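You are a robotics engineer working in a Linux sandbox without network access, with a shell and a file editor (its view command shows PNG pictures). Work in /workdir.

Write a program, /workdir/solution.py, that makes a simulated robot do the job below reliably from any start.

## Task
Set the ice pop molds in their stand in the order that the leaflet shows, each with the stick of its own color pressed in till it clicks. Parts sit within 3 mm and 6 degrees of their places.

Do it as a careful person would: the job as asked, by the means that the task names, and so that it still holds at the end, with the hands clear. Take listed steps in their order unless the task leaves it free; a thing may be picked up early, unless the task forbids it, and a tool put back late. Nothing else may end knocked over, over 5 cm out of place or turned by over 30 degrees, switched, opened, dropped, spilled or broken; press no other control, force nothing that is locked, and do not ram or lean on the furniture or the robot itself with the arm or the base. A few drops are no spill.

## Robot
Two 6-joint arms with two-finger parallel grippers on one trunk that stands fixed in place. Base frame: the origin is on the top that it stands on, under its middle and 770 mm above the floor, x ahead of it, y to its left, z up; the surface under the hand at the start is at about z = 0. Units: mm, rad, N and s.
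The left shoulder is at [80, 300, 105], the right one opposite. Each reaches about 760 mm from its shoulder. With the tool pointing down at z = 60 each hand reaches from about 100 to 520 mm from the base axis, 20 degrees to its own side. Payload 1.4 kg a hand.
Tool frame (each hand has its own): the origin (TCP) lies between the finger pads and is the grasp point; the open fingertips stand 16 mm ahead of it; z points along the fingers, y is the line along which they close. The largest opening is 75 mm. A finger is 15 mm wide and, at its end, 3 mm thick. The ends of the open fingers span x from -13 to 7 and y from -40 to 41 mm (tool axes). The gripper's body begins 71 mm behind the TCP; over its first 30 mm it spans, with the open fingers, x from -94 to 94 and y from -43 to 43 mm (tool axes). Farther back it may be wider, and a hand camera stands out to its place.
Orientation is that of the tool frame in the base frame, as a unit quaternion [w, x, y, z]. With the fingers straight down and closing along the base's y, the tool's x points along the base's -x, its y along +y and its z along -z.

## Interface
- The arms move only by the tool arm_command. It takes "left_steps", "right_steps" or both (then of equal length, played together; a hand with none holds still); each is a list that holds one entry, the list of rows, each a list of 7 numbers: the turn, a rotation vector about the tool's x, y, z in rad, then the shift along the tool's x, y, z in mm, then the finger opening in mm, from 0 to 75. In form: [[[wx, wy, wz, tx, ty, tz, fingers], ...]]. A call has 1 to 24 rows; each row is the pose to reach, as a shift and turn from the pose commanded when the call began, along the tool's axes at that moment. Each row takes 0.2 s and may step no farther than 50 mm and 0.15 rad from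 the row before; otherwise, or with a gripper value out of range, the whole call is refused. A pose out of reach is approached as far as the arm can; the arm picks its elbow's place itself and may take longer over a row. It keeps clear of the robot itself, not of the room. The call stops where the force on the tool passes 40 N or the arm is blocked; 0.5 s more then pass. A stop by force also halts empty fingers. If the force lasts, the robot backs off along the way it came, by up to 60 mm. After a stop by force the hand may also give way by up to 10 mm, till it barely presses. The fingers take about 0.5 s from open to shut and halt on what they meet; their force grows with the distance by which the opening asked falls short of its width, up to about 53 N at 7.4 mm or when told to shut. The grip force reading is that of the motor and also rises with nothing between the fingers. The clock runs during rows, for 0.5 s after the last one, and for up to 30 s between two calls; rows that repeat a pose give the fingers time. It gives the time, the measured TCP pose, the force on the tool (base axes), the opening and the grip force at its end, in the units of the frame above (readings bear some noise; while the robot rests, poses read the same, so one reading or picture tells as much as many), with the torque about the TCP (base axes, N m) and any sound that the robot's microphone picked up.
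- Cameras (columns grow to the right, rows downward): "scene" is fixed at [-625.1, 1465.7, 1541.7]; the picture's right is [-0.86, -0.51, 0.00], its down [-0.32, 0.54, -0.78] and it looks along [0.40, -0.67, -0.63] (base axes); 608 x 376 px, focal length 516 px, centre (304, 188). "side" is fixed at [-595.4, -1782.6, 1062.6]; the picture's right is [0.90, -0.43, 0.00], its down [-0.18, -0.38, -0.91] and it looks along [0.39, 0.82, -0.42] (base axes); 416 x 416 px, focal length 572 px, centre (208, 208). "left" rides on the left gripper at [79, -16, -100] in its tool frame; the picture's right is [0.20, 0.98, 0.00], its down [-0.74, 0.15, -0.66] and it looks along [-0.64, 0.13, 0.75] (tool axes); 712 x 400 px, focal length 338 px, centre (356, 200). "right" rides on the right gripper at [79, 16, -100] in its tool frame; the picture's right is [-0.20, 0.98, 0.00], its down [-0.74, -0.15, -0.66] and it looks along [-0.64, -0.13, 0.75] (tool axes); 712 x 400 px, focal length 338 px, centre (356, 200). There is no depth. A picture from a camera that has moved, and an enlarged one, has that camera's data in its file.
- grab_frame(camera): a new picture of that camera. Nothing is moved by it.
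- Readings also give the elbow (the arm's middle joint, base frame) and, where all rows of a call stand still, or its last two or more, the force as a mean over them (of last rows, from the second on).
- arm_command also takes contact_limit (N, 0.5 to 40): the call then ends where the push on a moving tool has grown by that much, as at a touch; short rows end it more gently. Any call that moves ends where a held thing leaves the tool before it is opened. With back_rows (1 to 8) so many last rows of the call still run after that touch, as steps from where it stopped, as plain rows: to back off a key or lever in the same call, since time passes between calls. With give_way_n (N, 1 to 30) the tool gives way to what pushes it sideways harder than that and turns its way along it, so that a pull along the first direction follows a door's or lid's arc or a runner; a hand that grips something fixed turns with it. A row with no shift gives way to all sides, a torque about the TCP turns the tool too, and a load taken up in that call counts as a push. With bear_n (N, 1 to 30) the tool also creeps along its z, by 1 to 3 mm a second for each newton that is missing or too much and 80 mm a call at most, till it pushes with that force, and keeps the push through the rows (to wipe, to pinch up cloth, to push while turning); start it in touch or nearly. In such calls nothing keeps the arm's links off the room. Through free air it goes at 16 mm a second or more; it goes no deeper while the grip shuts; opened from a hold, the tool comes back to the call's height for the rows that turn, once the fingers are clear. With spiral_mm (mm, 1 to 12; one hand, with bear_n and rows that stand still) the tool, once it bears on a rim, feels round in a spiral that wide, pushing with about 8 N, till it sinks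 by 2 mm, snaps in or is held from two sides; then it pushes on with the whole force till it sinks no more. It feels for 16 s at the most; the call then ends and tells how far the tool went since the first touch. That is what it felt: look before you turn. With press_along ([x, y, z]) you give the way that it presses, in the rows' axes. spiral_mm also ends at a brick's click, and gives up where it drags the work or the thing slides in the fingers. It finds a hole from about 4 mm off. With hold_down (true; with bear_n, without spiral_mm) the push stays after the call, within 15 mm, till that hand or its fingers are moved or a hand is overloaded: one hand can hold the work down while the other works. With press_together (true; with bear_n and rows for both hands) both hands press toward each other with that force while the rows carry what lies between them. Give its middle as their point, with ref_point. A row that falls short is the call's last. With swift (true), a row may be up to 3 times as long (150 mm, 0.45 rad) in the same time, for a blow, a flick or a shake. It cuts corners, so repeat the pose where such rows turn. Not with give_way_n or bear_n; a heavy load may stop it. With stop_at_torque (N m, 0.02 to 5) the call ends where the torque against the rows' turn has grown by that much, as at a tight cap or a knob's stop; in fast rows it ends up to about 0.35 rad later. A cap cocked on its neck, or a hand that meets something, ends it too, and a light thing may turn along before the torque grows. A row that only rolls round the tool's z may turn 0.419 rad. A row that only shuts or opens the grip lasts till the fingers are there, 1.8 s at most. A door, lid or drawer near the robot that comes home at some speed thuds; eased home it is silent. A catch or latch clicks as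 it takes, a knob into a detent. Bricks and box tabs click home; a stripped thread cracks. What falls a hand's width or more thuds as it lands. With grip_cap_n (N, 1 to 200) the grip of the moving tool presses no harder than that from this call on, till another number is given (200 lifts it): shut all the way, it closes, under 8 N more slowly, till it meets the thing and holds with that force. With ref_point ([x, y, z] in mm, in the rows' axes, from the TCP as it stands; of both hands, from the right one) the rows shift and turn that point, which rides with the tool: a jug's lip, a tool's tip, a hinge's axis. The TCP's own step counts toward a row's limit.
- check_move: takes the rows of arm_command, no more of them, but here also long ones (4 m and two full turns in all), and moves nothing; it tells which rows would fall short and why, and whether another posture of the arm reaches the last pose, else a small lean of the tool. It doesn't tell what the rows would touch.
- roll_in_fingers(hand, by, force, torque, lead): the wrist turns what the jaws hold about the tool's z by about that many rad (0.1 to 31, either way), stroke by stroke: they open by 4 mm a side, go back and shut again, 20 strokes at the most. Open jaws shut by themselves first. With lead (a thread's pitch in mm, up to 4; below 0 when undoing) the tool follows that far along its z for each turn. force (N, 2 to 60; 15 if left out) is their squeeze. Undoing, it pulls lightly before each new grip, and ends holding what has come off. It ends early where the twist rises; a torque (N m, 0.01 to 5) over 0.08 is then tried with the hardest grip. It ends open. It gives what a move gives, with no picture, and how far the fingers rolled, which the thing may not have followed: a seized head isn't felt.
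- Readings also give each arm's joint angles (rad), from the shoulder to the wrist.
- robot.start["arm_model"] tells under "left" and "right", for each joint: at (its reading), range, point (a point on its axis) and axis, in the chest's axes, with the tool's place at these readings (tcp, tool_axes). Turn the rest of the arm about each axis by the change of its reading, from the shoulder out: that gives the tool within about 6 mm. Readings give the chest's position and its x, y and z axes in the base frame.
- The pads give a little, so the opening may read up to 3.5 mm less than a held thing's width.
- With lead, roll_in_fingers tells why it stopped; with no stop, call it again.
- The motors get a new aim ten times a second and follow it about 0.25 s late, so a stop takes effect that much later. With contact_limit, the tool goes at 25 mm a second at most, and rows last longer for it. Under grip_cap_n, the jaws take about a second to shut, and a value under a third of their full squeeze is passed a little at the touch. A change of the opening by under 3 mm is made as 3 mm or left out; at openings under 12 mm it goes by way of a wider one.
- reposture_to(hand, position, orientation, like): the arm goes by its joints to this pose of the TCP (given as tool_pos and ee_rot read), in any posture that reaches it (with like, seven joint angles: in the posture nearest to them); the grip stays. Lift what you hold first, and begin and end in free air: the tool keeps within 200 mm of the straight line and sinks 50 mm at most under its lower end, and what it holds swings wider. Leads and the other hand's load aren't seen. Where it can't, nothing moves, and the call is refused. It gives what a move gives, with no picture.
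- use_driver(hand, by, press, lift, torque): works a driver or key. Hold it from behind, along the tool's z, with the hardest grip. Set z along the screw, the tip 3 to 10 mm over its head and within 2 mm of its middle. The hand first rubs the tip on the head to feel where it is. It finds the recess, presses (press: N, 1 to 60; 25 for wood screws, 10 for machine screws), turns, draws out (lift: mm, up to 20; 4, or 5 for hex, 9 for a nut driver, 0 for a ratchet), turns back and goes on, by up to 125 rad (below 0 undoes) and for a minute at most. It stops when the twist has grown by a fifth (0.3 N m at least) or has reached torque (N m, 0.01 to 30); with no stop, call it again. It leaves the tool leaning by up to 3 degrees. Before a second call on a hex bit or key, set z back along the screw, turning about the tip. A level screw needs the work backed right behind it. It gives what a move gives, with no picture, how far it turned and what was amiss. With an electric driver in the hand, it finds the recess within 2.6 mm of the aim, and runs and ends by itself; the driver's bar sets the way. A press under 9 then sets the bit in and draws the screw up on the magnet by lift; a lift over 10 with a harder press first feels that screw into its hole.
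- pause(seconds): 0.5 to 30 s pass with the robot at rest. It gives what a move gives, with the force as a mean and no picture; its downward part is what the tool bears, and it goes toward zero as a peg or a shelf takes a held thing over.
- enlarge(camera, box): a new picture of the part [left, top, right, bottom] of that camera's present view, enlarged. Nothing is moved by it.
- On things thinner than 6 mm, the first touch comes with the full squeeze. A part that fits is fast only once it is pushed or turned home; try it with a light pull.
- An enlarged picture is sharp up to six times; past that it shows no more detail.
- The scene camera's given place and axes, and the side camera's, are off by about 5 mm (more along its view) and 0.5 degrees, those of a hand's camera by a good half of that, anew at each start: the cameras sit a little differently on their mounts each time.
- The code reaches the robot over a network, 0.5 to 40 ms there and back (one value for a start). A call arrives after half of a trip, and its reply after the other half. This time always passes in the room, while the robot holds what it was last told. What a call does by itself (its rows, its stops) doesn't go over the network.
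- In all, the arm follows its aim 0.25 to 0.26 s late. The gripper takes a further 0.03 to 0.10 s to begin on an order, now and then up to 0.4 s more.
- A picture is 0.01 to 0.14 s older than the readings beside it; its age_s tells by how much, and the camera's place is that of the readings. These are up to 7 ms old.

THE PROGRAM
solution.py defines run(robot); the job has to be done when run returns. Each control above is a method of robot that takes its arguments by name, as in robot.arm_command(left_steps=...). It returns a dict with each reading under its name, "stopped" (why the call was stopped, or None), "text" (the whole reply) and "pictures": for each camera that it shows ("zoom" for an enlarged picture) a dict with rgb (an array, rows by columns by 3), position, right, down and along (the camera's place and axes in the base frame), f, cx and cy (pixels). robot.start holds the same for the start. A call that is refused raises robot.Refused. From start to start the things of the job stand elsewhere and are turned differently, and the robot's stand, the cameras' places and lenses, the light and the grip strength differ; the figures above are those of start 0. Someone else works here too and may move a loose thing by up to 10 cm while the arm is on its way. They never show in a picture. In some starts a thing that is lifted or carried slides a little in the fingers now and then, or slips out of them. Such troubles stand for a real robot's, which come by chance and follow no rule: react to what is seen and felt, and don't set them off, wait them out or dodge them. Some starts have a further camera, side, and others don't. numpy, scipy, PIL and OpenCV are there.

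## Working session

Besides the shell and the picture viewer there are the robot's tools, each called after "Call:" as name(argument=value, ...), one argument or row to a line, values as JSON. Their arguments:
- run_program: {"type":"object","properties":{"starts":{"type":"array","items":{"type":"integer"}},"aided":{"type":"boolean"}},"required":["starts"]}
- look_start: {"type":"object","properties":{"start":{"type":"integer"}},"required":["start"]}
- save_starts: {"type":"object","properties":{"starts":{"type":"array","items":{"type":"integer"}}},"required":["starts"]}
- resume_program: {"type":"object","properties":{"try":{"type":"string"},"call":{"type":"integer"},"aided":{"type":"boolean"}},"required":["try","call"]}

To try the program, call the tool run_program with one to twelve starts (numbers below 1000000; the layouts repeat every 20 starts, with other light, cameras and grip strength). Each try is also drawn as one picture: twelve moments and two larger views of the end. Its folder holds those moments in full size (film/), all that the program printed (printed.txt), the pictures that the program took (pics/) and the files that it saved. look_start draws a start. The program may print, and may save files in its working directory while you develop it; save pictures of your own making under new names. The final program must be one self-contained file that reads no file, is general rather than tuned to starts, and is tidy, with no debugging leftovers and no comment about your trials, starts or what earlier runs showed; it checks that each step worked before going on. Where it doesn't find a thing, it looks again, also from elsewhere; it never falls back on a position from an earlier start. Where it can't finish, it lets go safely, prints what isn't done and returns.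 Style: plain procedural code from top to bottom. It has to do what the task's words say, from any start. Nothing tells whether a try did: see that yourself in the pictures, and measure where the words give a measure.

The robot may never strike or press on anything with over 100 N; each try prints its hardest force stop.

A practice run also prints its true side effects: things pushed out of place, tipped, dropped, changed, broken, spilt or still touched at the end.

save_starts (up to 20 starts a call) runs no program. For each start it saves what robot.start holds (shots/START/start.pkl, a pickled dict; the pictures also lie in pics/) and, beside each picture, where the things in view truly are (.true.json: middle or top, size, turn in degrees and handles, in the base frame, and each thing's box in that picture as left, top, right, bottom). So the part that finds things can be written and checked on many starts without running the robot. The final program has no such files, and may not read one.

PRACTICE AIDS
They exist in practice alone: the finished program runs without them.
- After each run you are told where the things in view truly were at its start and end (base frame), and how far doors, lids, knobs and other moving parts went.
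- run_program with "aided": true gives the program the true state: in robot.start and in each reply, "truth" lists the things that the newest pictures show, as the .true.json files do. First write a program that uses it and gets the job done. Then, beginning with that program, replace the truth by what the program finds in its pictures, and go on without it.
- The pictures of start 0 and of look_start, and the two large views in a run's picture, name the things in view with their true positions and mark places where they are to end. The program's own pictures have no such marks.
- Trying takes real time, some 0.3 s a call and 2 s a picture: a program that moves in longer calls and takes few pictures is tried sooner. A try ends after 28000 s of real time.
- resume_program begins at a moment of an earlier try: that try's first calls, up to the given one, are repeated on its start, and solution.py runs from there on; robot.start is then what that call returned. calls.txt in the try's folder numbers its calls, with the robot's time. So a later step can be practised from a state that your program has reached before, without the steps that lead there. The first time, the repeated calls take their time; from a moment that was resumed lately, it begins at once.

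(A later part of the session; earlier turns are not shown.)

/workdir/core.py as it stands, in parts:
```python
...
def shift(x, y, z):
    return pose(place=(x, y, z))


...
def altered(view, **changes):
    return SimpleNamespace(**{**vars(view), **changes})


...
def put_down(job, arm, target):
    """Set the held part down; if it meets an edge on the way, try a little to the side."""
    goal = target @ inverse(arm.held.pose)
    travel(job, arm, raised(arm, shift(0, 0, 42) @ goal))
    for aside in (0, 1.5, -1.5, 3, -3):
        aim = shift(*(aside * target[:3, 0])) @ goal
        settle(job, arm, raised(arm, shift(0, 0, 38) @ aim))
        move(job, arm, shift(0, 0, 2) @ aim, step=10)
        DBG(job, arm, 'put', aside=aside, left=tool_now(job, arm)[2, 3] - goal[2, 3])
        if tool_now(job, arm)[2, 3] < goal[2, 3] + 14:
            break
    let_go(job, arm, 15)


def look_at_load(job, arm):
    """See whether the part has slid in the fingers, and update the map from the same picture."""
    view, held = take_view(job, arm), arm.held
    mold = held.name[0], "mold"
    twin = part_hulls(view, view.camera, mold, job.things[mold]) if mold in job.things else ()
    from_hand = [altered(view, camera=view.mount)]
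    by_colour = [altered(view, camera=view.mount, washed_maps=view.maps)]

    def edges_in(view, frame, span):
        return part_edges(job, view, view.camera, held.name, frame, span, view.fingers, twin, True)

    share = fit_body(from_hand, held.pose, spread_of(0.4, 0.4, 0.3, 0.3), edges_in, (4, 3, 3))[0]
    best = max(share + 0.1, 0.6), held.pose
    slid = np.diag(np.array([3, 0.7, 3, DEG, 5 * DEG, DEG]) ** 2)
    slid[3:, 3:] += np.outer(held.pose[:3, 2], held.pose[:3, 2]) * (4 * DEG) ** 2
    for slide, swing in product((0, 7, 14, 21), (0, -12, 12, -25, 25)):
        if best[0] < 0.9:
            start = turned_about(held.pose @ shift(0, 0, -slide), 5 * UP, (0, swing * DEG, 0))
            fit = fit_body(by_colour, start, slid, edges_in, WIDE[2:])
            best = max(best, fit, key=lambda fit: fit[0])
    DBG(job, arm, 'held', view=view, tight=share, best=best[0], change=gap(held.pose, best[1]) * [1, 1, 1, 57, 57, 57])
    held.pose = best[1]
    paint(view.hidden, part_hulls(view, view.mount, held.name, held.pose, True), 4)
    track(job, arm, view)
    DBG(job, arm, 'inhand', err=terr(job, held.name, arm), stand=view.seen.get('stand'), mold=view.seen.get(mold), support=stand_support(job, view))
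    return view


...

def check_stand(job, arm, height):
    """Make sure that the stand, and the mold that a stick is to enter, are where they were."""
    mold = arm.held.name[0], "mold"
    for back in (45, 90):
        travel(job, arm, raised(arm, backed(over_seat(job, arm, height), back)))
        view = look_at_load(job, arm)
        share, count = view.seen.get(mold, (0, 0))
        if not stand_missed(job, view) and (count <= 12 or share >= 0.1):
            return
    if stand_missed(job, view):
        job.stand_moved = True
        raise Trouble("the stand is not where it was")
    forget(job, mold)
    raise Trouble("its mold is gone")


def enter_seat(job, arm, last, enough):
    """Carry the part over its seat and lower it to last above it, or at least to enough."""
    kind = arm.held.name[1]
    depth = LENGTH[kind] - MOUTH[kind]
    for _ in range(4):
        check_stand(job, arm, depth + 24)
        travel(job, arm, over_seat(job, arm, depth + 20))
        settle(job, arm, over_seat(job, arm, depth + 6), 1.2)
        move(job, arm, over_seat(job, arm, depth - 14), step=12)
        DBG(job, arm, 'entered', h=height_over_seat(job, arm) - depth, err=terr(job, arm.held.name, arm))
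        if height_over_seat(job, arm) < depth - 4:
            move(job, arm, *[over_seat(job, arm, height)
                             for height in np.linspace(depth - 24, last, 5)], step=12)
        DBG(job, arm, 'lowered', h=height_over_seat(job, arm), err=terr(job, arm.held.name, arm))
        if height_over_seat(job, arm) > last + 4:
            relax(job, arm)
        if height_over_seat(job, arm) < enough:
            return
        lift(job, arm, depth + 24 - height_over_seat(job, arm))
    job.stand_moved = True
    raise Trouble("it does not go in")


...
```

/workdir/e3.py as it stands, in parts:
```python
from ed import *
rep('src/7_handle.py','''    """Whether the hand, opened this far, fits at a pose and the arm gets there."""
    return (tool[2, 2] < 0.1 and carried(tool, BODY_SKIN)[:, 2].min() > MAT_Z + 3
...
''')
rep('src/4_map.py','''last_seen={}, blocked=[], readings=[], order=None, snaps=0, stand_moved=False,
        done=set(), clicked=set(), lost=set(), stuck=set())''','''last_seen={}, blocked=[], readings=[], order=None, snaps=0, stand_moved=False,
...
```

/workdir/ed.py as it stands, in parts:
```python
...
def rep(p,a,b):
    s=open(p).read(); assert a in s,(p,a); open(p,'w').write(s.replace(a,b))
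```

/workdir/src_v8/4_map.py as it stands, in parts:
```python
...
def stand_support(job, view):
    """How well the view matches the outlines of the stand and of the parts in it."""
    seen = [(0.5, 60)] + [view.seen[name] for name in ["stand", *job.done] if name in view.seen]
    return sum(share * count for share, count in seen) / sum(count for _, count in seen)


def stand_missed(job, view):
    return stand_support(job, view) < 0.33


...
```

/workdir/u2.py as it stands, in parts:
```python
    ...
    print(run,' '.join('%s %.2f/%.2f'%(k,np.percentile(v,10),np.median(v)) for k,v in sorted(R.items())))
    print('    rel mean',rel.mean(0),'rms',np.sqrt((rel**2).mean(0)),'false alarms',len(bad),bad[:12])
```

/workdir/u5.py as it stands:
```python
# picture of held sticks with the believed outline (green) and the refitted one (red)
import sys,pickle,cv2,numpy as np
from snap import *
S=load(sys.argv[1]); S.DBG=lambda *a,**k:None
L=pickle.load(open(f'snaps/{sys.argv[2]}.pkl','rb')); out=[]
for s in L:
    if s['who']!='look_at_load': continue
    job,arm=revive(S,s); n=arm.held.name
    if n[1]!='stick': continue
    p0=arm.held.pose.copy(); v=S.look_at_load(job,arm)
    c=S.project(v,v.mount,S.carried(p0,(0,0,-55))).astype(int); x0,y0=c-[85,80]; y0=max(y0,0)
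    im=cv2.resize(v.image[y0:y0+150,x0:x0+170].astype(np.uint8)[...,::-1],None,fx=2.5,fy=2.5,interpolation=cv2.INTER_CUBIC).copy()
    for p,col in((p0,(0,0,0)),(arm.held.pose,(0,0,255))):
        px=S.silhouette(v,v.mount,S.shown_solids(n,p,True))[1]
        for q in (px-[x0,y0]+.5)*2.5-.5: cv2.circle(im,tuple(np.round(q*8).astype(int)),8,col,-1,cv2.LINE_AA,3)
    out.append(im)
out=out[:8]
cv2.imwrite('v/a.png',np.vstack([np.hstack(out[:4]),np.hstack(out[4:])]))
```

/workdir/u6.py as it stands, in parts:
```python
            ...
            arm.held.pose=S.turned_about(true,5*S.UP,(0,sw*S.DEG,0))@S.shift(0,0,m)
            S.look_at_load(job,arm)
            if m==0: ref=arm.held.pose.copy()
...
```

```bash
cd /workdir; awk '$1>=510 && $1<=620' runs/055_start90/dbg.txt | grep -v " found " | cut -c1-230; awk '$1>=960' runs/055_start90/dbg.txt | grep -v " found " | cut -c1-200 | head -70
```

```text
512 t644 seated seen=1.00/41 err=[ 6.1 -1.9 -0.4  1.3]
512 t644 !! FAKE stand d=[-43.5  21.7   0.   -0.    0.   -1.7] done=14
514 t644 == purple stick hand=right tilt=20.00 askew=15.00 width=21.78 height=8 flip=0.00 cost=7.00
516 t648 check seen=0.92/74 err=[ 4.5 -0.6 -0.   0.1]
518 t649 check seen=0.90/80 err=[ 4.5 -0.6 -0.   0.1]
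523 t657 held tight=0.72 best=0.82 change=[0. 0. 0. 0. 0. 0.]
523 t657 inhand err=[ 6.7 -1.  -1.2 -0.3] stand=0.07/186 mold=0.17/12 support=0.13
525 t658 held tight=0.71 best=0.82 change=[-1.3  0.5  5.4 -0.8 -1.  -1.1]
525 t658 inhand err=[ 9.6  1.3 -5.3] TRUE ([162.0, -22.0, 179.0], -92.0, 2, [125.0, 233.0]) stand=0.14/133 mold=None support=0.17
525 t658 !! seat_part (('purple', 'stick'),): Trouble('the stand is not where it was') stop=None truth=([162.0, -22.0, 179.0], -92.0, 2, [125.0, 233.0])
533 t669 put aside=0 left=23.72
539 t674 put aside=1.50 left=23.66
544 t678 put aside=-1.50 left=23.83
550 t683 put aside=3 left=23.63
555 t687 put aside=-3 left=23.64
562 t696 inspect support=0.12 low={('blue', 'stick'): (np.float64(0.045454545454545456), 22), ('teal', 'stick'): (np.float64(0.0), 24), ('orange', 'stick'): (np.float64(0.0), 29), ('red', 'stick'): (np.float64(0.0), 34), ('yellow'
565 t702 inspect support=0.11 low={('pink', 'mold'): (np.float64(0.0), 11), ('green', 'stick'): (np.float64(0.029411764705882353), 34), ('purple', 'mold'): (np.float64(0.0), 18), ('yellow', 'stick'): (np.float64(0.0370370370370370
578 t720 lock share=0.80 count=182 maha=0.03 miss=[ 0.   0.  -1.  -0.  -0.2 -0. ]
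578 t720 survey n=15 stand=0.80/187
578 t720 survey n=15 stand=0.97/59
578 t720 survey n=15 stand=0.88/33
578 t720 survey n=15 stand=0.94/32
578 t720 survey n=15 stand=0.84/58
578 t720 survey n=15 stand=1.00/35
589 t736 lock share=1.00 count=48 maha=0.00 miss=[0. 0. 0. 0. 0. 0.]
591 t741 lock share=0.91 count=138 maha=0.20 miss=[ 2.2 -2.3 -1.4  0.1 -0.5 -0.5]
591 t741 survey n=15 stand=0.92/135
591 t741 survey n=15 stand=1.00/47
591 t741 survey n=16 stand=0.86/28
591 t741 survey n=16 stand=0.86/28
591 t741 survey n=16 stand=0.97/37
591 t741 survey n=16 stand=1.00/34
591 t741 surveyed missing=[('purple', 'stick')] readings=23 kinds=1
594 t748 close spot=[ 391.3 -210.    75. ]
597 t753 close spot=[ 391.3 -210.    75. ]
600 t756 close spot=[ 391.3 -210.    75. ]
600 t756 free share=0.88 overlap=0.76 views=3 pose=[ 527.4 -201.6    4.9] r[-19.  107.1  14.3] mid=[ 480.3 -219.2   21.5] lean=108.32 truth=([476.0, -220.0, 20.0], -70.0, 107, [-11.0, 51.0])
600 t756 rival share=0.82 overlap=0.75 lean=107.20
968 t760 !! turning purple stick hand=right tilt=110.00 cost=490 target=[219.3 153.7  14. ] r[-81.6  81.6  60.4] tool=[219.3  72.1  45.8] r[-125.8  125.8    3.3]
970 t799 check seen=0.95/83 err=[4. 1. 1.] TRUE ([476.0, -220.0, 20.0], -70.0, 107, [-11.0, 51.0])
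972 t800 check seen=0.84/61 err=[4.  1.  0.8] TRUE ([476.0, -220.0, 20.0], -70.0, 107, [-11.0, 51.0])
982 t815 put aside=0 left=2.11
988 t825 close spot=[218.6 120.6  26.2]
991 t830 close spot=[218.6 120.6  26.2]
994 t833 close spot=[218.6 120.6  26.2]
994 t833 free share=0.88 overlap=0.90 views=3 pose=[218.5 155.3  15.2] r[-83.3  77.6  60.6] mid=[220.  104.3  29.4] lean=105.58 truth=([214.0, 106.0, 29.0], 1.0, 107, [-2.0, 60.0])
994 t833 rival share=0.89 overlap=0.90 lean=106.80
996 t833 == purple stick hand=left tilt=70.00 askew=0.00 width=22.00 height=8 flip=0.00 cost=250
999 t842 check seen=0.85/121 err=[ 6.  -0.8  3.9] TRUE ([214.0, 106.0, 29.0], 1.0, 107, [-2.0, 60.0])
1001 t843 check seen=0.81/146 err=[ 6.  -0.8  3.7] TRUE ([214.0, 106.0, 29.0], 1.0, 107, [-2.0, 60.0])
1011 t856 held tight=0.32 best=0.81 change=[  3.6   2.7  -8.7  -1.  -15.5   0.4]
1011 t856 inhand err=[ 7.7 -0.5 -1.6 -0.1] stand=None mold=None support=0.72
1014 t860 entered h=-2.19 err=[ 8.6 -1.1 -1.8] TRUE ([292.0, -24.0, 157.0], -91.0, 11, [101.0, 214.0])
1014 t860 lowered h=58.81 err=[ 8.6 -1.1 -1.8] TRUE ([292.0, -24.0, 157.0], -91.0, 11, [101.0, 214.0])
1018 t863 held tight=0.82 best=0.92 change=[0. 0. 0. 0. 0. 0.]
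1018 t863 inhand err=[ 7.5 -1.6 -2.2] TRUE ([249.0, -23.0, 184.0], -90.0, 12, [128.0, 240.0]) stand=None mold=None support=0.84
1021 t866 entered h=-2.55 err=[ 9.  -0.3 -2.2] TRUE ([291.0, -23.0, 157.0], -91.0, 11, [101.0, 214.0])
1021 t866 lowered h=58.45 err=[ 9.  -0.3 -2.2] TRUE ([291.0, -23.0, 157.0], -91.0, 11, [101.0, 214.0])
1025 t870 held tight=0.79 best=0.89 change=[0. 0. 0. 0. 0. 0.]
1025 t870 inhand err=[ 7.4 -0.9 -2.2] TRUE ([249.0, -23.0, 184.0], -91.0, 12, [128.0, 240.0]) stand=None mold=None support=0.84
1028 t873 entered h=-2.62 err=[ 7.5 -0.4 -2.3] TRUE ([292.0, -23.0, 157.0], -91.0, 11, [101.0, 214.0])
1028 t873 lowered h=58.38 err=[ 7.5 -0.4 -2.3] TRUE ([292.0, -23.0, 157.0], -91.0, 11, [101.0, 214.0])
1032 t876 held tight=0.79 best=0.90 change=[-3.5  1.7 10.6 -3.2 18.8 -4.1]
1032 t876 inhand err=[ 1.1 -1.7 -2.8] TRUE ([246.0, -23.0, 182.0], -90.0, 12, [126.0, 238.0]) stand=0.67/9 mold=None support=0.82
1035 t880 entered h=-6.17 err=[ 3.   0.5 -4.8  3.8]
1036 t882 lowered h=52.96 err=[ 6.4 -0.5 -7.4] TRUE ([300.0, -21.0, 157.0], -92.0, 9, [101.0, 213.0])
1038 t884 !! seat_part (('purple', 'stick'),): Trouble('it does not go in') stop=None truth=([301.0, -20.0, 178.0], -92.0, 8, [122.0, 233.0])
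1046 t897 put aside=0 left=1.81
1052 t907 inspect support=0.82 low={}
1055 t913 inspect support=0.85 low={}
1059 t920 close spot=[219.8 122.8  28.3]
1062 t925 close spot=[219.8 122.8  28.3]
1065 t928 close spot=[219.8 122.8  28.3]
1065 t928 free share=0.89 overlap=0.90 views=3 pose=[221.9 155.5  15.3] r[-77.2 -86.3 -67.4] mid=[220.4 104.5  29.4] lean=105.41 truth=([214.0, 105.0, 29.0], -2.0, 107, [-2.0, 60.0])
1065 t928 rival share=0.88 overlap=0.90 lean=106.75
1431 t933 !! turning purple stick hand=right tilt=120.00 cost=500 target=[237.9 208.8  14. ] r[-106.   -61.2  -78.4] tool=[196.5 137.   45.6] r[-84.2 145.9   9.6]
1433 t975 check seen=1.00/85 err=[ 5.9 -0.4  1.3] TRUE ([214.0, 105.0, 29.0], -2.0, 107, [-2.0, 60.0])
1435 t977 check seen=1.00/52 err=[ 5.8 -0.2  1.1] TRUE ([214.0, 105.0, 29.0], -2.0, 107, [-2.0, 60.0])
1443 t985 put aside=0 left=0.88
1449 t996 close spot=[221.6 180.8  25.3]
1452 t1000 close spot=[221.6 180.8  25.3]
1455 t1003 close spot=[221.6 180.8  25.3]
1455 t1003 free share=0.88 overlap=0.84 views=3 pose=[238.  210.6  16.4] r[-56.   94.8  41.2] mid=[213.1 166.3  31.4] lean=106.45 truth=([207.0, 166.0, 29.0], -29.0, 107, [-2.0, 60.0])
1455 t1003 rival share=0.84 overlap=0.84 lean=107.03
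1457 t1003 == purple stick hand=left tilt=70.00 askew=0.00 width=22.00 height=8 flip=0.00 cost=250
1459 t1010 check seen=0.87/119 err=[6.3 1.  5.6] TRUE ([207.0, 166.0, 29.0], -29.0, 107, [-2.0, 60.0])
1461 t1012 check seen=0.82/147 err=[6.3 0.8 5.1] TRUE ([207.0, 166.0, 29.0], -29.0, 107, [-2.0, 60.0])
1471 t1025 held tight=0.79 best=0.90 change=[-2.7 -0.2  7.7 -4.   5.3 -2.3]
1471 t1025 inhand err=[ 4.8 -0.9 -4.2  5.3] stand=None mold=None support=0.76
1475 t1029 entered h=-5.94 err=[ 5.8  0.2 -4.8  5.2]
1476 t1031 lowered h=52.72 err=[ 9.   0.9 -6.8] TRUE ([297.0, -24.0, 156.0], -92.0, 13, [100.0, 212.0])
1480 t1035 held tight=0.97 best=1.07 change=[0. 0. 0. 0. 0. 0.]
1480 t1035 inhand err=[ 7.  -1.  -4.9] TRUE ([252.0, -19.0, 189.0], -95.0, 7, [133.0, 244.0]) stand=None mold=None support=0.63
1487 t1041 entered h=-11.12 err=[ 8.9  0.9 -4. ] TRUE ([293.0, -23.0, 150.0], -95.0, 7, [95.0, 205.0])
1488 t1043 lowered h=9.15 err=[ 6.9 -0.3 -3.7  4.8]
1494 t1052 close spot=[299.9 -23.3  75. ]
1497 t1056 close spot=[299.9 -23.3  75. ]
1500 t1060 close spot=[299.9 -23.3  75. ]
1500 t1060 free share=0.89 overlap=0.74 views=3 pose=[292.4 -47.3 156.3] r[18.8 -5.4 -6.4] mid=[298.3 -30.6 106.4] lean=19.53 truth=([292.0, -31.0, 107.0], -95.0, 18, [47.0, 166.0])
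1500 t1060 rival share=0.17 overlap=0.51 lean=76.23
1502 t1060 == purple stick hand=right tilt=20.00 askew=0.00 width=22.00 height=8 flip=0.00 cost=0.00
1504 t1065 check seen=0.98/55 err=[ 6.3 -0.3 -0.4] TRUE ([292.0, -31.0, 107.0], -95.0, 18, [47.0, 166.0])
1506 t1067 check seen=1.00/55 err=[ 6.5 -0.3 -0.8] TRUE ([292.0, -31.0, 107.0], -95.0, 18, [47.0, 166.0])
1510 t1071 held tight=0.58 best=0.71 change=[ 6.6  0.1  3.7 -0.5 -9.2 -1.3]
1510 t1071 inhand err=[ 9.5  0.1 -5.1] TRUE ([253.0, -23.0, 186.0], -89.0, 4, [132.0, 241.0]) stand=0.75/80 mold=0.05/22 support=0.74
1512 t1073 held tight=0.55 best=0.65 change=[0. 0. 0. 0. 0. 0.]
1512 t1073 inhand err=[ 9.4 -0.4 -6.2] TRUE ([192.0, -37.0, 187.0], -89.0, 8, [130.0, 244.0]) stand=0.84/81 mold=None support=0.81
1516 t1078 entered h=-13.94 err=[ 8.3  0.3 -5.7] TRUE ([294.0, -24.0, 149.0], -90.0, 9, [94.0, 205.0])
```

```bash
cd /workdir; for f in runs/*/dbg.txt; do if ! grep -q "DROP\|FAKE" $f; then grep -H "slipped" $f | cut -c1-220; fi; done; ls runs/*/dbg.txt | wc -l; grep -L "DROP\|FAKE" runs/*/dbg.txt | wc -l; grep -l DROP runs/*/dbg.txt | tr '\n' ' '
```

```text
runs/014_start2/dbg.txt:34 t38 !! green mold it slipped out of the fingers stop=stopped in row 4 (left hand): the held thing left the tool; the comman at=[234.6 231.8 139.3] truth=([234.0, 230.0, 53.0], -91.0, 1, [9.0, 9
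runs/026_start1/dbg.txt:362 t400 !! pink stick it slipped out of the fingers stop=stopped in row 4 (right hand): the held thing left the tool; the comma at=[ 239.4 -286.5  158.2] truth=([238.0, -285.0, 66.0], -90.0, 2, [
runs/028_start8/dbg.txt:103 t125 !! seat_part (('orange', 'mold'),): it slipped out of the fingers stop=stopped in row 12 (left hand): the held thing left the tool; the comma truth=([272.0, 189.0, 53.0], -90.0, 1, [9.0, 
runs/040_start17/dbg.txt:98 t121 !! seat_part (('red', 'mold'),): it slipped out of the fingers stop=stopped in row 4 (left hand): the held thing left the tool; the comman truth=([315.0, 230.0, 53.0], -91.0, 0, [9.0, 97.
runs/044_start16/dbg.txt:56 t71 !! seat_part (('orange', 'mold'),): Trouble('it slipped out of the fingers') stop=stopped in row 4 (left hand): the held thing left the tool; the comman truth=([237.0, 380.0, 53.0], -89.0,
runs/044_start53/dbg.txt:83 t98 !! seat_part (('yellow', 'mold'),): Trouble('it slipped out of the fingers') stop=stopped in row 3 (left hand): the held thing left the tool; the comman truth=([394.0, 305.0, 53.0], -89.0,
runs/049_start95/dbg.txt:204 t252 !! seat_part (('orange', 'mold'),): Trouble('it slipped out of the fingers') stop=stopped in row 4 (left hand): the held thing left the tool; the comman truth=([236.0, 378.0, 53.0], -91.
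85
62
runs/032_start10/dbg.txt runs/032_start11/dbg.txt runs/032_start12/dbg.txt runs/035_start10/dbg.txt runs/035_start11/dbg.txt runs/035_start12/dbg.txt runs/035_start13/dbg.txt runs/038_start1/dbg.txt runs/038_start19/dbg.txt runs/038_start2/dbg.txt runs/039_start0/dbg.txt runs/039_start3/dbg.txt runs/039_start5/dbg.txt runs/039_start7/dbg.txt runs/039_start9/dbg.txt 
```

```bash
cd /workdir; python3 - <<'EOF'
from ed import *
p='src/7_handle.py'
rep(p,'''def look_at_load(job, arm):
    """See whether the part has slid in the fingers, and update the map from the same picture."""
''','''def look_at_load(job, arm, trust):
    """See whether the part has slid in the fingers, and update the map from the same picture.

    Another pose of the part is taken only if it fits better by more than trust.
    """
''')
rep(p,'best = max(share + 0.1, 0.6), held.pose','best = max(share + trust, 0.6), held.pose')
rep(p,'def check_stand(job, arm, height):','def check_stand(job, arm, height, trust):')
rep(p,'view = look_at_load(job, arm)','view = look_at_load(job, arm, trust)')
rep(p,'''    for _ in range(4):
        check_stand(job, arm, depth + 24)
''','''    for trust in (0.15, 0.05, 0, 0):
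        check_stand(job, arm, depth + 24, trust)
''')
rep(p,'''    for aside in (0, 1.5, -1.5, 3, -3):
        aim = shift(*(aside * target[:3, 0])) @ goal
''','''    for along, aside in product((0, 2, -2), (0, 1.5, -1.5, 3, -3)):
        aim = shift(*(target[:3, :2] @ [aside, along])) @ goal
''')
EOF
sed -i 's/S.look_at_load(job,arm)/S.look_at_load(job,arm,0.15)/' u2.py u4.py u5.py u6.py
export OMP_NUM_THREADS=1; ./build.sh; cat core.py devhead.py > dev_now.py
(python3 u6.py dev_now.py 049_start96 049_start95 049_start81 > /tmp/s0.txt 2>&1 & python3 u6.py dev_now.py 054_start96 054_start95 054_start81 054_start76 054_start89 054_start98 > /tmp/s1.txt 2>&1; wait); cat /tmp/s0.txt /tmp/s1.txt; awk '$1>=238 && $1<=300' runs/055_start96/dbg.txt | grep -v " found " | cut -c1-200
```

```text
mold 0 n 24 moved>0 0 >3 0 >6 0 mean [-1.3 -3.2  0.4] sd [3.2 2.  1.8] max [7.3 7.3 6.4]
mold 6 n 24 moved>0 24 >3 5 >6 4 mean [-1.1 -3.6  0.3] sd [3.2 2.1 1.9] max [6.2 7.2 5.6]
mold 15 n 24 moved>0 24 >3 2 >6 2 mean [-1.1 -3.7 -0.3] sd [3.2 2.  0.7] max [5.9 7.2 1.3]
mold 8 n 24 moved>0 24 >3 2 >6 2 mean [-0.8 -3.6 -0.5] sd [3.2 2.  0.7] max [5.9 7.2 1.4]
stick 0 n 24 moved>0 0 >3 0 >6 0 mean [-0.   1.1 -1.1] sd [0.9 0.8 0.6] max [2.7 2.5 2.7]
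stick 6 n 24 moved>0 24 >3 12 >6 0 mean [ 1.2  1.  -2.5] sd [1.8 0.6 1. ] max [4.3 2.4 3.7]
stick 15 n 24 moved>0 24 >3 13 >6 0 mean [ 1.4  1.  -2.6] sd [1.9 0.6 1. ] max [5.1 2.4 4. ]
stick 8 n 24 moved>0 24 >3 10 >6 1 mean [ 1.3  1.  -2.6] sd [1.9 0.6 0.9] max [5.2 2.3 4.1]
mold 0 n 48 moved>0 3 >3 3 >6 2 mean [-1.3 -2.2  0.1] sd [2.3 2.6 0.9] max [6.2 6.7 3.8]
mold 6 n 48 moved>0 48 >3 7 >6 3 mean [-1.1 -2.4  0.1] sd [2.4 2.7 2.1] max [6.3 7.2 6.4]
mold 15 n 48 moved>0 48 >3 1 >6 0 mean [-1.1 -2.5 -0.6] sd [2.3 2.7 0.6] max [6.3 7.2 2. ]
mold 8 n 48 moved>0 48 >3 2 >6 1 mean [-1.  -2.5 -0.6] sd [2.6 2.7 1.4] max [8.3 7.1 8.4]
stick 0 n 48 moved>0 5 >3 5 >6 3 mean [-0.9  0.5 -0. ] sd [1.  0.8 0.9] max [3.1 2.4 2.9]
stick 6 n 48 moved>0 48 >3 25 >6 5 mean [ 0.6  0.5 -1.9] sd [1.6 0.7 1.8] max [3.1 2.1 6.2]
stick 15 n 48 moved>0 48 >3 29 >6 5 mean [ 0.7  0.5 -2.1] sd [1.6 0.7 1.4] max [3.6 2.2 5.2]
stick 8 n 48 moved>0 48 >3 29 >6 3 mean [ 0.4  0.5 -2.1] sd [1.6 0.7 1.3] max [3.4 2.3 4.7]
240 t292 seated seen=1.00/38 err=[ 1.7 -3.1 -1.  -0.5]
240 t292 !! FAKE stand d=[ -1.3 -12.5   0.    0.    0.   -1.6] done=8
243 t296 == red stick hand=right tilt=32.50 askew=15.00 width=21.78 height=8 flip=0.00 cost=19.50
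245 t298 check seen=0.92/76 err=[-1.4  1.2  0.1  0.1]
247 t300 check seen=0.90/77 err=[-1.1  1.   0.1  0.3]
252 t308 held tight=0.80 best=0.91 change=[-0.6 -0.   5.8  0.5  0.3 -0.3]
252 t308 inhand err=[ 4.2 -4.8 -2.5 -0.2] stand=0.03/33 mold=0.22/9 support=0.39
256 t312 entered h=-16.47 err=[ 6.  -6.2 -2.1] TRUE ([352.0, 97.0, 143.0], -92.0, 1, [90.0, 197.0])
257 t314 lowered h=8.35 err=[ 4.8 -4.3 -2.3  0.4]
257 t314 centre h=8.35 aside=2.16
265 t322 press 10 0 h0=3.09 h=0.20 F=[1.5, 4.3, 12.2] heard=None stop=None truth=([352.0, 98.0, 101.0], -93.0, 1, [48.0, 154.0])
267 t325 press 10 0 h0=1.79 h=-0.02 F=[-2.3, -3.3, 7.5] heard=None stop=None truth=([353.0, 98.0, 101.0], -92.0, 1, [48.0, 154.0])
269 t328 press 16 0 h0=2.58 h=-1.16 F=[0.0, 1.3, 15.9] heard=None stop=None truth=([352.0, 98.0, 101.0], -92.0, 1, [48.0, 154.0])
271 t332 press 22 0 h0=2.31 h=-4.34 F=[1.0, 0.7, 22.8] heard=None stop=None truth=([352.0, 98.0, 101.0], -92.0, 1, [48.0, 154.0])
272 t333 press 22 2 h=-4.47 F=[-1.7, 0.3, 21.9] heard=None stop=None truth=([351.0, 98.0, 101.0], -90.0, 1, [48.0, 154.0])
273 t334 press 22 4 h=-4.65 F=[-0.3, 1.5, 22.7] heard=None stop=None truth=([351.0, 98.0, 101.0], -89.0, 1, [48.0, 154.0])
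274 t334 press 22 1 h=-4.43 F=[0.5, 1.2, 23.4] heard=None stop=None truth=([352.0, 98.0, 101.0], -91.0, 1, [48.0, 154.0])
275 t335 press 22 -2 h=-4.42 F=[-1.6, -2.0, 21.4] heard=None stop=None truth=([352.0, 98.0, 101.0], -93.0, 1, [48.0, 154.0])
276 t336 press 22 -4 h=-4.48 F=[-1.5, -2.4, 21.0] heard=None stop=None truth=([353.0, 99.0, 101.0], -96.0, 1, [48.0, 154.0])
277 t336 press 22 -1 h=-4.61 F=[-1.0, 2.0, 22.8] heard=None stop=None truth=([352.0, 98.0, 101.0], -93.0, 1, [48.0, 154.0])
279 t340 press 28 0 h0=1.33 h=-10.32 F=[0.6, 3.0, 29.3] heard=None stop=None truth=([352.0, 98.0, 101.0], -92.0, 1, [48.0, 154.0])
280 t341 press 28 2 h=-10.44 F=[-0.2, 0.9, 26.9] heard=None stop=None truth=([352.0, 98.0, 101.0], -90.0, 0, [48.0, 154.0])
281 t342 press 28 4 h=-10.61 F=[-0.1, 0.5, 27.1] heard=None stop=None truth=([352.0, 98.0, 101.0], -89.0, 1, [48.0, 154.0])
282 t342 press 28 1 h=-10.36 F=[1.7, 3.1, 29.9] heard=None stop=None truth=([352.0, 98.0, 101.0], -91.0, 1, [48.0, 154.0])
283 t343 press 28 -2 h=-10.24 F=[-0.7, 1.8, 28.4] heard=None stop=None truth=([352.0, 98.0, 101.0], -94.0, 1, [48.0, 154.0])
284 t344 press 28 -4 h=-10.31 F=[-2.0, -2.3, 26.5] heard=None stop=None truth=([353.0, 98.0, 101.0], -96.0, 1, [48.0, 154.0])
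285 t345 press 28 -1 h=-10.34 F=[-0.5, 4.0, 29.7] heard=None stop=None truth=([353.0, 98.0, 101.0], -93.0, 0, [48.0, 154.0])
286 t346 !! seat_part (('red', 'stick'),): Trouble('it does not click') stop=None truth=([352.0, 98.0, 101.0], -93.0, 0, [48.0, 154.0])
294 t358 inspect support=0.84 low={('red', 'mold'): (np.float64(0.3125), 16)}
297 t364 inspect support=0.72 low={('red', 'mold'): (np.float64(0.07142857142857142), 14)}
```

```bash
cd /workdir; cat runs/054*/dbg.txt | grep " inhand " | sed 's/.*support=//' | sort -n | head -12 | tr '\n' ' '; echo; for d in runs/055*; do grep -A14 "FAKE stand" $d/dbg.txt | grep "FAKE stand\|inhand" | sed 's/err=.*stand=/stand=/' | cut -c1-110; done
```

```text
0.51 0.58 0.63 0.65 0.69 0.70 0.70 0.71 0.74 0.74 0.76 0.76 
162 t196 !! FAKE stand d=[-1.7  3.8  0.   0.  -0.   7.8] done=6
174 t211 inhand stand=0.31/169 mold=None support=0.30
176 t213 inhand stand=0.28/99 mold=None support=0.33
420 t505 !! FAKE stand d=[39.8 -2.1  0.  -0.   0.  -5.8] done=13
431 t519 inhand stand=0.19/123 mold=0.00/20 support=0.17
433 t521 inhand stand=0.18/74 mold=None support=0.23
65 t84 !! FAKE stand d=[ 5.6 -2.8  0.  -0.  -0.   1.2] done=2
76 t98 inhand stand=0.87/240 mold=None support=0.82
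84 t105 inhand stand=0.87/239 mold=None support=0.82
124 t147 !! FAKE stand d=[ 8.  -0.3  0.   0.   0.  -1.3] done=4
137 t163 inhand stand=0.03/197 mold=None support=0.17
139 t164 inhand stand=0.19/207 mold=None support=0.32
182 t218 !! FAKE stand d=[ 6.3 20.   0.  -0.  -0.   2.6] done=5
194 t232 inhand stand=0.05/256 mold=None support=0.15
196 t234 inhand stand=0.08/184 mold=None support=0.18
277 t339 !! FAKE stand d=[20.4 29.8  0.  -0.   0.   5.7] done=7
288 t354 inhand stand=0.09/188 mold=None support=0.17
290 t356 inhand stand=0.09/119 mold=None support=0.21
426 t534 !! FAKE stand d=[-7.4 -6.5  0.  -0.   0.  -0.5] done=10
437 t546 inhand stand=0.23/75 mold=0.00/25 support=0.26
439 t547 inhand stand=0.25/76 mold=None support=0.31
502 t623 !! FAKE stand d=[ 7.8  0.7  0.   0.   0.  -0.8] done=11
513 t635 inhand stand=0.69/49 mold=0.76/21 support=0.56
523 t645 inhand stand=0.75/44 mold=0.89/18 support=0.57
45 t63 !! FAKE stand d=[-18.3   6.9   0.    0.   -0.    6.6] done=1
59 t79 inhand stand=0.12/143 mold=None support=0.24
61 t81 inhand stand=0.04/276 mold=None support=0.12
119 t164 !! FAKE stand d=[-32.7  11.8   0.    0.   -0.   -0.6] done=2
131 t178 inhand stand=0.03/205 mold=None support=0.12
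133 t180 inhand stand=0.06/242 mold=None support=0.14
512 t644 !! FAKE stand d=[-43.5  21.7   0.   -0.    0.   -1.7] done=14
523 t657 inhand stand=0.07/186 mold=0.17/12 support=0.13
525 t658 inhand stand=0.14/133 mold=None support=0.17
55 t70 !! FAKE stand d=[-10.6   5.5   0.    0.    0.   -1.7] done=1
66 t84 inhand stand=0.04/221 mold=None support=0.13
68 t86 inhand stand=0.07/252 mold=None support=0.15
110 t141 !! FAKE stand d=[ 5.   3.   0.   0.   0.  -1.2] done=2
122 t155 inhand stand=0.84/265 mold=None support=0.79
240 t292 !! FAKE stand d=[ -1.3 -12.5   0.    0.    0.   -1.6] done=8
252 t308 inhand stand=0.03/33 mold=0.22/9 support=0.39
437 t520 !! FAKE stand d=[-35.3  -7.2   0.    0.    0.   -4.6] done=12
447 t532 inhand stand=0.11/53 mold=0.75/8 support=0.17
449 t534 inhand stand=0.12/117 mold=0.88/8 support=0.18
```

```bash
cd /workdir; python3 - <<'EOF'
from ed import *
p='src/7_handle.py'
rep(p,'''    from_hand = [altered(view, camera=view.mount)]
    by_colour = [altered(view, camera=view.mount, washed_maps=view.maps)]
''','''    by_colour = [altered(view, camera=view.mount, washed_maps=view.maps)]
    from_hand = [altered(view, camera=view.mount)] if held.name[1] == "stick" else by_colour
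''')
rep('u2.py',"print('    rel mean'","print('    low support',np.sort(R['support'])[:6]); print('    rel mean'")
EOF
export OMP_NUM_THREADS=1; ./build.sh; cat core.py devhead.py > dev_now.py
(python3 u2.py dev_now.py 1.0 049_start96 049_start95 049_start81 054_start98 > /tmp/s0.txt 2>&1 & (python3 u2.py dev_now.py 1.0 054_start96 054_start95 054_start81 054_start76 054_start89; python3 u2.py dev_now.py 1.15 054_start96 054_start95) > /tmp/s1.txt 2>&1; wait); cat /tmp/s0.txt /tmp/s1.txt
```

```text
049_start96 mold 0.96/0.99 mold* 0.88/1.00 pink mold 0.88/0.97 pink mold* 0.89/1.00 pink stick 0.84/0.92 pink stick* 0.77/0.81 stand 0.46/0.81 stick 0.82/0.91 stick* 0.82/1.00 support 0.50/0.76
    low support [0.44 0.45 0.49 0.5  0.5  0.5 ]
    rel mean [ 0.97  1.08 -1.29 -0.04] rms [1.39 1.32 1.47 1.11] false alarms 0 []
049_start95 mold 0.98/1.00 mold* 0.89/1.00 pink mold 0.98/0.98 pink mold* 0.88/0.96 pink stick 0.79/0.91 stand 0.44/0.74 stick 0.75/0.90 stick* 0.87/0.96 support 0.50/0.67
    low support [0.48 0.5  0.5  0.5  0.5  0.5 ]
    rel mean [ 0.35  1.41 -1.82  0.53] rms [1.26 1.61 1.94 0.95] false alarms 0 []
049_start81 mold 0.93/1.00 mold* 0.83/0.96 pink mold 0.90/0.97 pink mold* 0.61/0.96 pink stick 0.91/0.95 pink stick* 0.83/0.85 stand 0.68/0.97 stick 0.78/0.91 stick* 0.85/0.94 support 0.50/0.78
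    low support [0.5 0.5 0.5 0.5 0.5 0.5]
    rel mean [-0.3   0.79 -0.8   0.22] rms [0.59 0.94 0.9  0.68] false alarms 0 []
054_start98 mold 0.96/1.00 mold* 0.87/1.00 pink mold 0.97/1.00 pink mold* 0.88/0.96 pink stick 0.89/0.93 pink stick* 0.71/0.81 stand 0.71/0.88 stick 0.79/0.92 stick* 0.88/0.96 support 0.50/0.81
    low support [0.5 0.5 0.5 0.5 0.5 0.5]
    rel mean [-1.05  0.15 -0.01  0.19] rms [1.11 0.96 0.4  0.41] false alarms 0 []
054_start96 mold 0.96/1.00 mold* 0.85/1.00 pink mold 0.90/0.99 pink mold* 0.78/1.00 pink stick 0.88/0.93 pink stick* 0.91/0.91 stand 0.43/0.83 stick 0.75/0.90 stick* 0.87/0.97 support 0.50/0.76
    low support [0.43 0.5  0.5  0.5  0.5  0.5 ]
    rel mean [-0.95  0.55 -0.34 -0.76] rms [1.98 0.91 1.1  3.23] false alarms 0 []
054_start95 mold 0.98/1.00 mold* 0.83/1.00 pink mold 1.00/1.00 pink mold* 0.97/1.00 pink stick 0.51/0.80 pink stick* 0.79/0.85 stand 0.43/0.78 stick 0.80/0.93 stick* 0.89/0.97 support 0.50/0.73
    low support [0.46 0.5  0.5  0.5  0.5  0.5 ]
    rel mean [-1.24  0.57  0.38  0.22] rms [1.55 0.76 0.76 0.68] false alarms 1 [(272, 'pins')]
054_start81 mold 0.97/1.00 mold* 0.85/0.96 pink mold 0.88/0.97 pink mold* 0.80/0.94 pink stick 0.92/0.97 pink stick* 0.86/0.91 stand 0.66/0.97 stick 0.79/0.91 stick* 0.85/0.94 support 0.50/0.79
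    low support [0.5 0.5 0.5 0.5 0.5 0.5]
    rel mean [-0.57  0.04 -0.34  0.29] rms [0.96 0.95 1.05 1.01] false alarms 0 []
054_start76 mold 0.96/1.00 mold* 0.85/0.99 pink mold 0.94/0.99 pink mold* 0.90/1.00 pink stick 0.91/0.93 pink stick* 0.77/0.87 stand 0.66/0.90 stick 0.85/0.93 stick* 0.86/0.96 support 0.50/0.79
    low support [0.5 0.5 0.5 0.5 0.5 0.5]
    rel mean [-0.69  0.59 -0.14  0.41] rms [1.03 0.83 1.09 0.72] false alarms 0 []
054_start89 mold 0.96/1.00 mold* 0.88/1.00 pink mold 0.89/0.99 pink mold* 0.92/1.00 pink stick 0.90/0.92 pink stick* 0.70/0.82 stand 0.57/0.85 stick 0.84/0.92 stick* 0.84/0.96 support 0.50/0.74
    low support [0.5 0.5 0.5 0.5 0.5 0.5]
    rel mean [-0.78  0.82  0.02 -0.3 ] rms [1.04 1.09 0.65 0.61] false alarms 0 []
054_start96 mold 0.96/1.00 mold* 0.80/1.00 pink mold 0.88/0.99 pink mold* 0.68/0.97 pink stick 0.76/0.89 pink stick* 0.91/0.91 stand 0.48/0.85 stick 0.77/0.90 stick* 0.82/0.97 support 0.50/0.75
    low support [0.39 0.5  0.5  0.5  0.5  0.5 ]
    rel mean [-1.42  0.62 -0.11 -0.99] rms [1.8  1.01 0.92 3.44] false alarms 0 []
054_start95 mold 0.98/1.00 mold* 0.88/1.00 pink mold 1.00/1.00 pink mold* 1.00/1.00 pink stick 0.53/0.79 pink stick* 0.81/0.85 stand 0.34/0.79 stick 0.75/0.92 stick* 0.86/0.97 support 0.50/0.74
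    low support [0.44 0.49 0.5  0.5  0.5  0.5 ]
    rel mean [-1.16  0.67  0.44  0.3 ] rms [1.52 0.81 0.82 0.72] false alarms 2 [(272, 'pins'), (318, 'blus')]
```

```bash
cd /workdir; python3 - <<'EOF'
from ed import *
rep('src/4_map.py','stand_support(job, view) < 0.33','stand_support(job, view) < 0.4')
EOF
rm -rf src_v8; cp -r src src_v8; ./mkdrop.sh 0.13 mold,stick 3
```

```text
(no output)
```

Call:
run_program(
  starts=[78,85,93,96],
  aided=true,
)

```text
start 78: the program ran to its end; ended at 714 s after 566 calls; force stops 0; side effects: none; picture: runs/056_start78/film.png
truly, at the start (base frame, mm): red ice pop mold middle [315.0, 230.0, 53.0], turned -90.0 degrees; orange ice pop mold middle [237.0, 380.0, 53.0], turned -90.0 degrees; yellow ice pop mold middle [393.0, 305.0, 53.0], turned -90.0 degrees; green ice pop mold middle [237.0, 230.0, 53.0], turned -90.0 degrees; teal ice pop mold middle [315.0, 380.0, 53.0], turned -90.0 degrees; blue ice pop mold middle [393.0, 230.0, 53.0], turned -90.0 degrees; purple ice pop mold middle [237.0, 305.0, 53.0], turned -90.0 degrees; pink ice pop mold middle [393.0, 380.0, 53.0], turned -90.0 degrees; red ice pop stick middle [237.0, -360.0, 66.0], turned -90.0 degrees; orange ice pop stick middle [393.0, -286.0, 66.0], turned -90.0 degrees; yellow ice pop stick middle [316.0, -210.0, 66.0], turned -90.0 degrees; green ice pop stick middle [392.0, -360.0, 66.0], turned -90.0 degrees; teal ice pop stick middle [236.0, -210.0, 66.0], turned -90.0 degrees; blue ice pop stick middle [316.0, -360.0, 66.0], turned -90.0 degrees; purple ice pop stick middle [392.0, -210.0, 66.0], turned -90.0 degrees; pink ice pop stick middle [237.0, -285.0, 66.0], turned -90.0 degrees
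truly, at the end (base frame, mm): red ice pop mold middle [355.0, 109.0, 61.0], turned -89.0 degrees; orange ice pop mold middle [355.0, 42.0, 61.0], turned -89.0 degrees; yellow ice pop mold middle [355.0, -23.0, 61.0], turned -90.0 degrees; green ice pop mold middle [356.0, -89.0, 61.0], turned -90.0 degrees; teal ice pop mold middle [296.0, 109.0, 61.0], turned -90.0 degrees; blue ice pop mold middle [295.0, 42.0, 61.0], turned -90.0 degrees; purple ice pop mold middle [295.0, -23.0, 61.0], turned -89.0 degrees; pink ice pop mold middle [294.0, -88.0, 61.0], turned -90.0 degrees; red ice pop stick middle [355.0, 110.0, 96.0], turned -88.0 degrees; orange ice pop stick middle [355.0, 42.0, 97.0], turned -88.0 degrees; yellow ice pop stick middle [355.0, -23.0, 96.0], turned -90.0 degrees; green ice pop stick middle [356.0, -89.0, 96.0], turned -90.0 degrees; teal ice pop stick middle [296.0, 110.0, 96.0], turned -91.0 degrees; blue ice pop stick middle [295.0, 43.0, 96.0], turned -90.0 degrees; purple ice pop stick middle [295.0, -23.0, 96.0], turned -90.0 degrees; pink ice pop stick middle [250.0, -179.0, 24.0], turned -105.0 degrees
Not done: the pink stick: no grip suits it.

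start 85: the program ran to its end; ended at 603 s after 500 calls; force stops 0; side effects: none; picture: runs/056_start85/film.png
truly, at the start (base frame, mm): red ice pop mold middle [315.0, 230.0, 53.0], turned -90.0 degrees; orange ice pop mold middle [237.0, 380.0, 53.0], turned -90.0 degrees; yellow ice pop mold middle [393.0, 305.0, 53.0], turned -90.0 degrees; green ice pop mold middle [237.0, 230.0, 53.0], turned -90.0 degrees; teal ice pop mold middle [315.0, 380.0, 53.0], turned -90.0 degrees; blue ice pop mold middle [393.0, 230.0, 53.0], turned -90.0 degrees; purple ice pop mold middle [237.0, 305.0, 53.0], turned -90.0 degrees; pink ice pop mold middle [393.0, 380.0, 53.0], turned -90.0 degrees; red ice pop stick middle [237.0, -360.0, 66.0], turned -90.0 degrees; orange ice pop stick middle [392.0, -284.0, 66.0], turned -90.0 degrees; yellow ice pop stick middle [316.0, -210.0, 66.0], turned -90.0 degrees; green ice pop stick middle [392.0, -360.0, 66.0], turned -90.0 degrees; teal ice pop stick middle [236.0, -210.0, 66.0], turned -90.0 degrees; blue ice pop stick middle [316.0, -360.0, 66.0], turned -90.0 degrees; purple ice pop stick middle [392.0, -210.0, 66.0], turned -90.0 degrees; pink ice pop stick middle [237.0, -285.0, 66.0], turned -90.0 degrees
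truly, at the end (base frame, mm): red ice pop mold middle [355.0, 109.0, 61.0], turned -89.0 degrees; orange ice pop mold middle [355.0, 43.0, 61.0], turned -90.0 degrees; yellow ice pop mold middle [355.0, -24.0, 61.0], turned -91.0 degrees; green ice pop mold middle [356.0, -89.0, 61.0], turned -90.0 degrees; teal ice pop mold middle [295.0, 109.0, 61.0], turned -90.0 degrees; blue ice pop mold middle [295.0, 43.0, 61.0], turned -90.0 degrees; purple ice pop mold middle [294.0, -23.0, 61.0], turned -90.0 degrees; pink ice pop mold middle [295.0, -90.0, 61.0], turned -90.0 degrees; red ice pop stick middle [328.0, -275.0, 49.0], turned 55.0 degrees; orange ice pop stick middle [355.0, 43.0, 96.0], turned -89.0 degrees; yellow ice pop stick middle [355.0, -23.0, 96.0], turned -90.0 degrees; green ice pop stick middle [356.0, -89.0, 96.0], turned -90.0 degrees; teal ice pop stick middle [295.0, 108.0, 96.0], turned -91.0 degrees; blue ice pop stick middle [295.0, 43.0, 96.0], turned -90.0 degrees; purple ice pop stick middle [294.0, -23.0, 96.0], turned -90.0 degrees; pink ice pop stick middle [295.0, -90.0, 97.0], turned -89.0 degrees
Not done: the red stick: no grip suits it.

start 93: the program ran to its end; ended at 705 s after 1022 calls; force stops 0; side effects: none; picture: runs/056_start93/film.png
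truly, at the start (base frame, mm): red ice pop mold middle [315.0, 230.0, 53.0], turned -90.0 degrees; orange ice pop mold middle [237.0, 380.0, 53.0], turned -90.0 degrees; yellow ice pop mold middle [393.0, 305.0, 53.0], turned -90.0 degrees; green ice pop mold middle [237.0, 230.0, 53.0], turned -90.0 degrees; teal ice pop mold middle [315.0, 380.0, 53.0], turned -90.0 degrees; blue ice pop mold middle [393.0, 230.0, 53.0], turned -90.0 degrees; purple ice pop mold middle [237.0, 305.0, 53.0], turned -90.0 degrees; pink ice pop mold middle [393.0, 380.0, 53.0], turned -90.0 degrees; red ice pop stick middle [237.0, -360.0, 66.0], turned -90.0 degrees; orange ice pop stick middle [392.0, -284.0, 66.0], turned -90.0 degrees; yellow ice pop stick middle [316.0, -210.0, 66.0], turned -90.0 degrees; green ice pop stick middle [392.0, -360.0, 66.0], turned -90.0 degrees; teal ice pop stick middle [236.0, -210.0, 66.0], turned -90.0 degrees; blue ice pop stick middle [316.0, -360.0, 66.0], turned -90.0 degrees; purple ice pop stick middle [392.0, -210.0, 66.0], turned -90.0 degrees; pink ice pop stick middle [237.0, -285.0, 66.0], turned -90.0 degrees
truly, at the end (base frame, mm): red ice pop mold middle [354.0, 110.0, 61.0], turned -90.0 degrees; orange ice pop mold middle [354.0, 42.0, 61.0], turned -89.0 degrees; yellow ice pop mold middle [354.0, -24.0, 61.0], turned -90.0 degrees; green ice pop mold middle [355.0, -89.0, 61.0], turned -89.0 degrees; teal ice pop mold middle [295.0, 110.0, 61.0], turned -89.0 degrees; blue ice pop mold middle [295.0, 42.0, 61.0], turned -92.0 degrees; purple ice pop mold middle [296.0, -23.0, 61.0], turned -90.0 degrees; pink ice pop mold middle [295.0, -89.0, 61.0], turned -90.0 degrees; red ice pop stick middle [354.0, 109.0,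 97.0], turned -89.0 degrees; orange ice pop stick middle [354.0, 42.0, 96.0], turned -90.0 degrees; yellow ice pop stick middle [354.0, -24.0, 96.0], turned -89.0 degrees; green ice pop stick middle [355.0, -89.0, 96.0], turned -89.0 degrees; teal ice pop stick middle [295.0, 109.0, 96.0], turned -90.0 degrees; blue ice pop stick middle [295.0, 42.0, 97.0], turned -91.0 degrees; purple ice pop stick middle [296.0, -24.0, 97.0], turned -89.0 degrees; pink ice pop stick middle [295.0, -89.0, 97.0], turned -91.0 degrees
All molds stand in the leaflet's order, and every stick has clicked.

start 96: the program ran to its end; ended at 728 s after 1596 calls; force stops 0; side effects: none; picture: runs/056_start96/film.png
truly, at the start (base frame, mm): red ice pop mold middle [315.0, 230.0, 53.0], turned -90.0 degrees; orange ice pop mold middle [237.0, 380.0, 53.0], turned -90.0 degrees; yellow ice pop mold middle [393.0, 305.0, 53.0], turned -90.0 degrees; green ice pop mold middle [237.0, 230.0, 53.0], turned -90.0 degrees; teal ice pop mold middle [315.0, 380.0, 53.0], turned -90.0 degrees; blue ice pop mold middle [393.0, 230.0, 53.0], turned -90.0 degrees; purple ice pop mold middle [237.0, 305.0, 53.0], turned -90.0 degrees; pink ice pop mold middle [393.0, 380.0, 53.0], turned -90.0 degrees; red ice pop stick middle [237.0, -360.0, 66.0], turned -90.0 degrees; orange ice pop stick middle [392.0, -285.0, 66.0], turned -90.0 degrees; yellow ice pop stick middle [316.0, -210.0, 66.0], turned -90.0 degrees; green ice pop stick middle [392.0, -360.0, 66.0], turned -90.0 degrees; teal ice pop stick middle [236.0, -210.0, 66.0], turned -90.0 degrees; blue ice pop stick middle [316.0, -360.0, 66.0], turned -90.0 degrees; purple ice pop stick middle [392.0, -210.0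, 66.0], turned -90.0 degrees; pink ice pop stick middle [237.0, -285.0, 66.0], turned -90.0 degrees
truly, at the end (base frame, mm): red ice pop mold middle [355.0, 109.0, 61.0], turned 89.0 degrees; orange ice pop mold middle [354.0, 42.0, 61.0], turned -90.0 degrees; yellow ice pop mold middle [354.0, -24.0, 61.0], turned -90.0 degrees; green ice pop mold middle [355.0, -89.0, 61.0], turned -90.0 degrees; teal ice pop mold middle [294.0, 109.0, 61.0], turned -90.0 degrees; blue ice pop mold middle [294.0, 42.0, 61.0], turned -90.0 degrees; purple ice pop mold middle [296.0, -24.0, 61.0], turned -90.0 degrees; pink ice pop mold middle [294.0, -89.0, 61.0], turned -90.0 degrees; red ice pop stick middle [355.0, 108.0, 97.0], turned -91.0 degrees; orange ice pop stick middle [354.0, 43.0, 97.0], turned -89.0 degrees; yellow ice pop stick middle [354.0, -23.0, 97.0], turned -90.0 degrees; green ice pop stick middle [355.0, -90.0, 96.0], turned -90.0 degrees; teal ice pop stick middle [294.0, 108.0, 96.0], turned -90.0 degrees; blue ice pop stick middle [294.0, 43.0, 96.0], turned -91.0 degrees; purple ice pop stick middle [296.0, -23.0, 96.0], turned -90.0 degrees; pink ice pop stick middle [294.0, -89.0, 97.0], turned -91.0 degrees
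All molds stand in the leaflet's order, and every stick has clicked.
```

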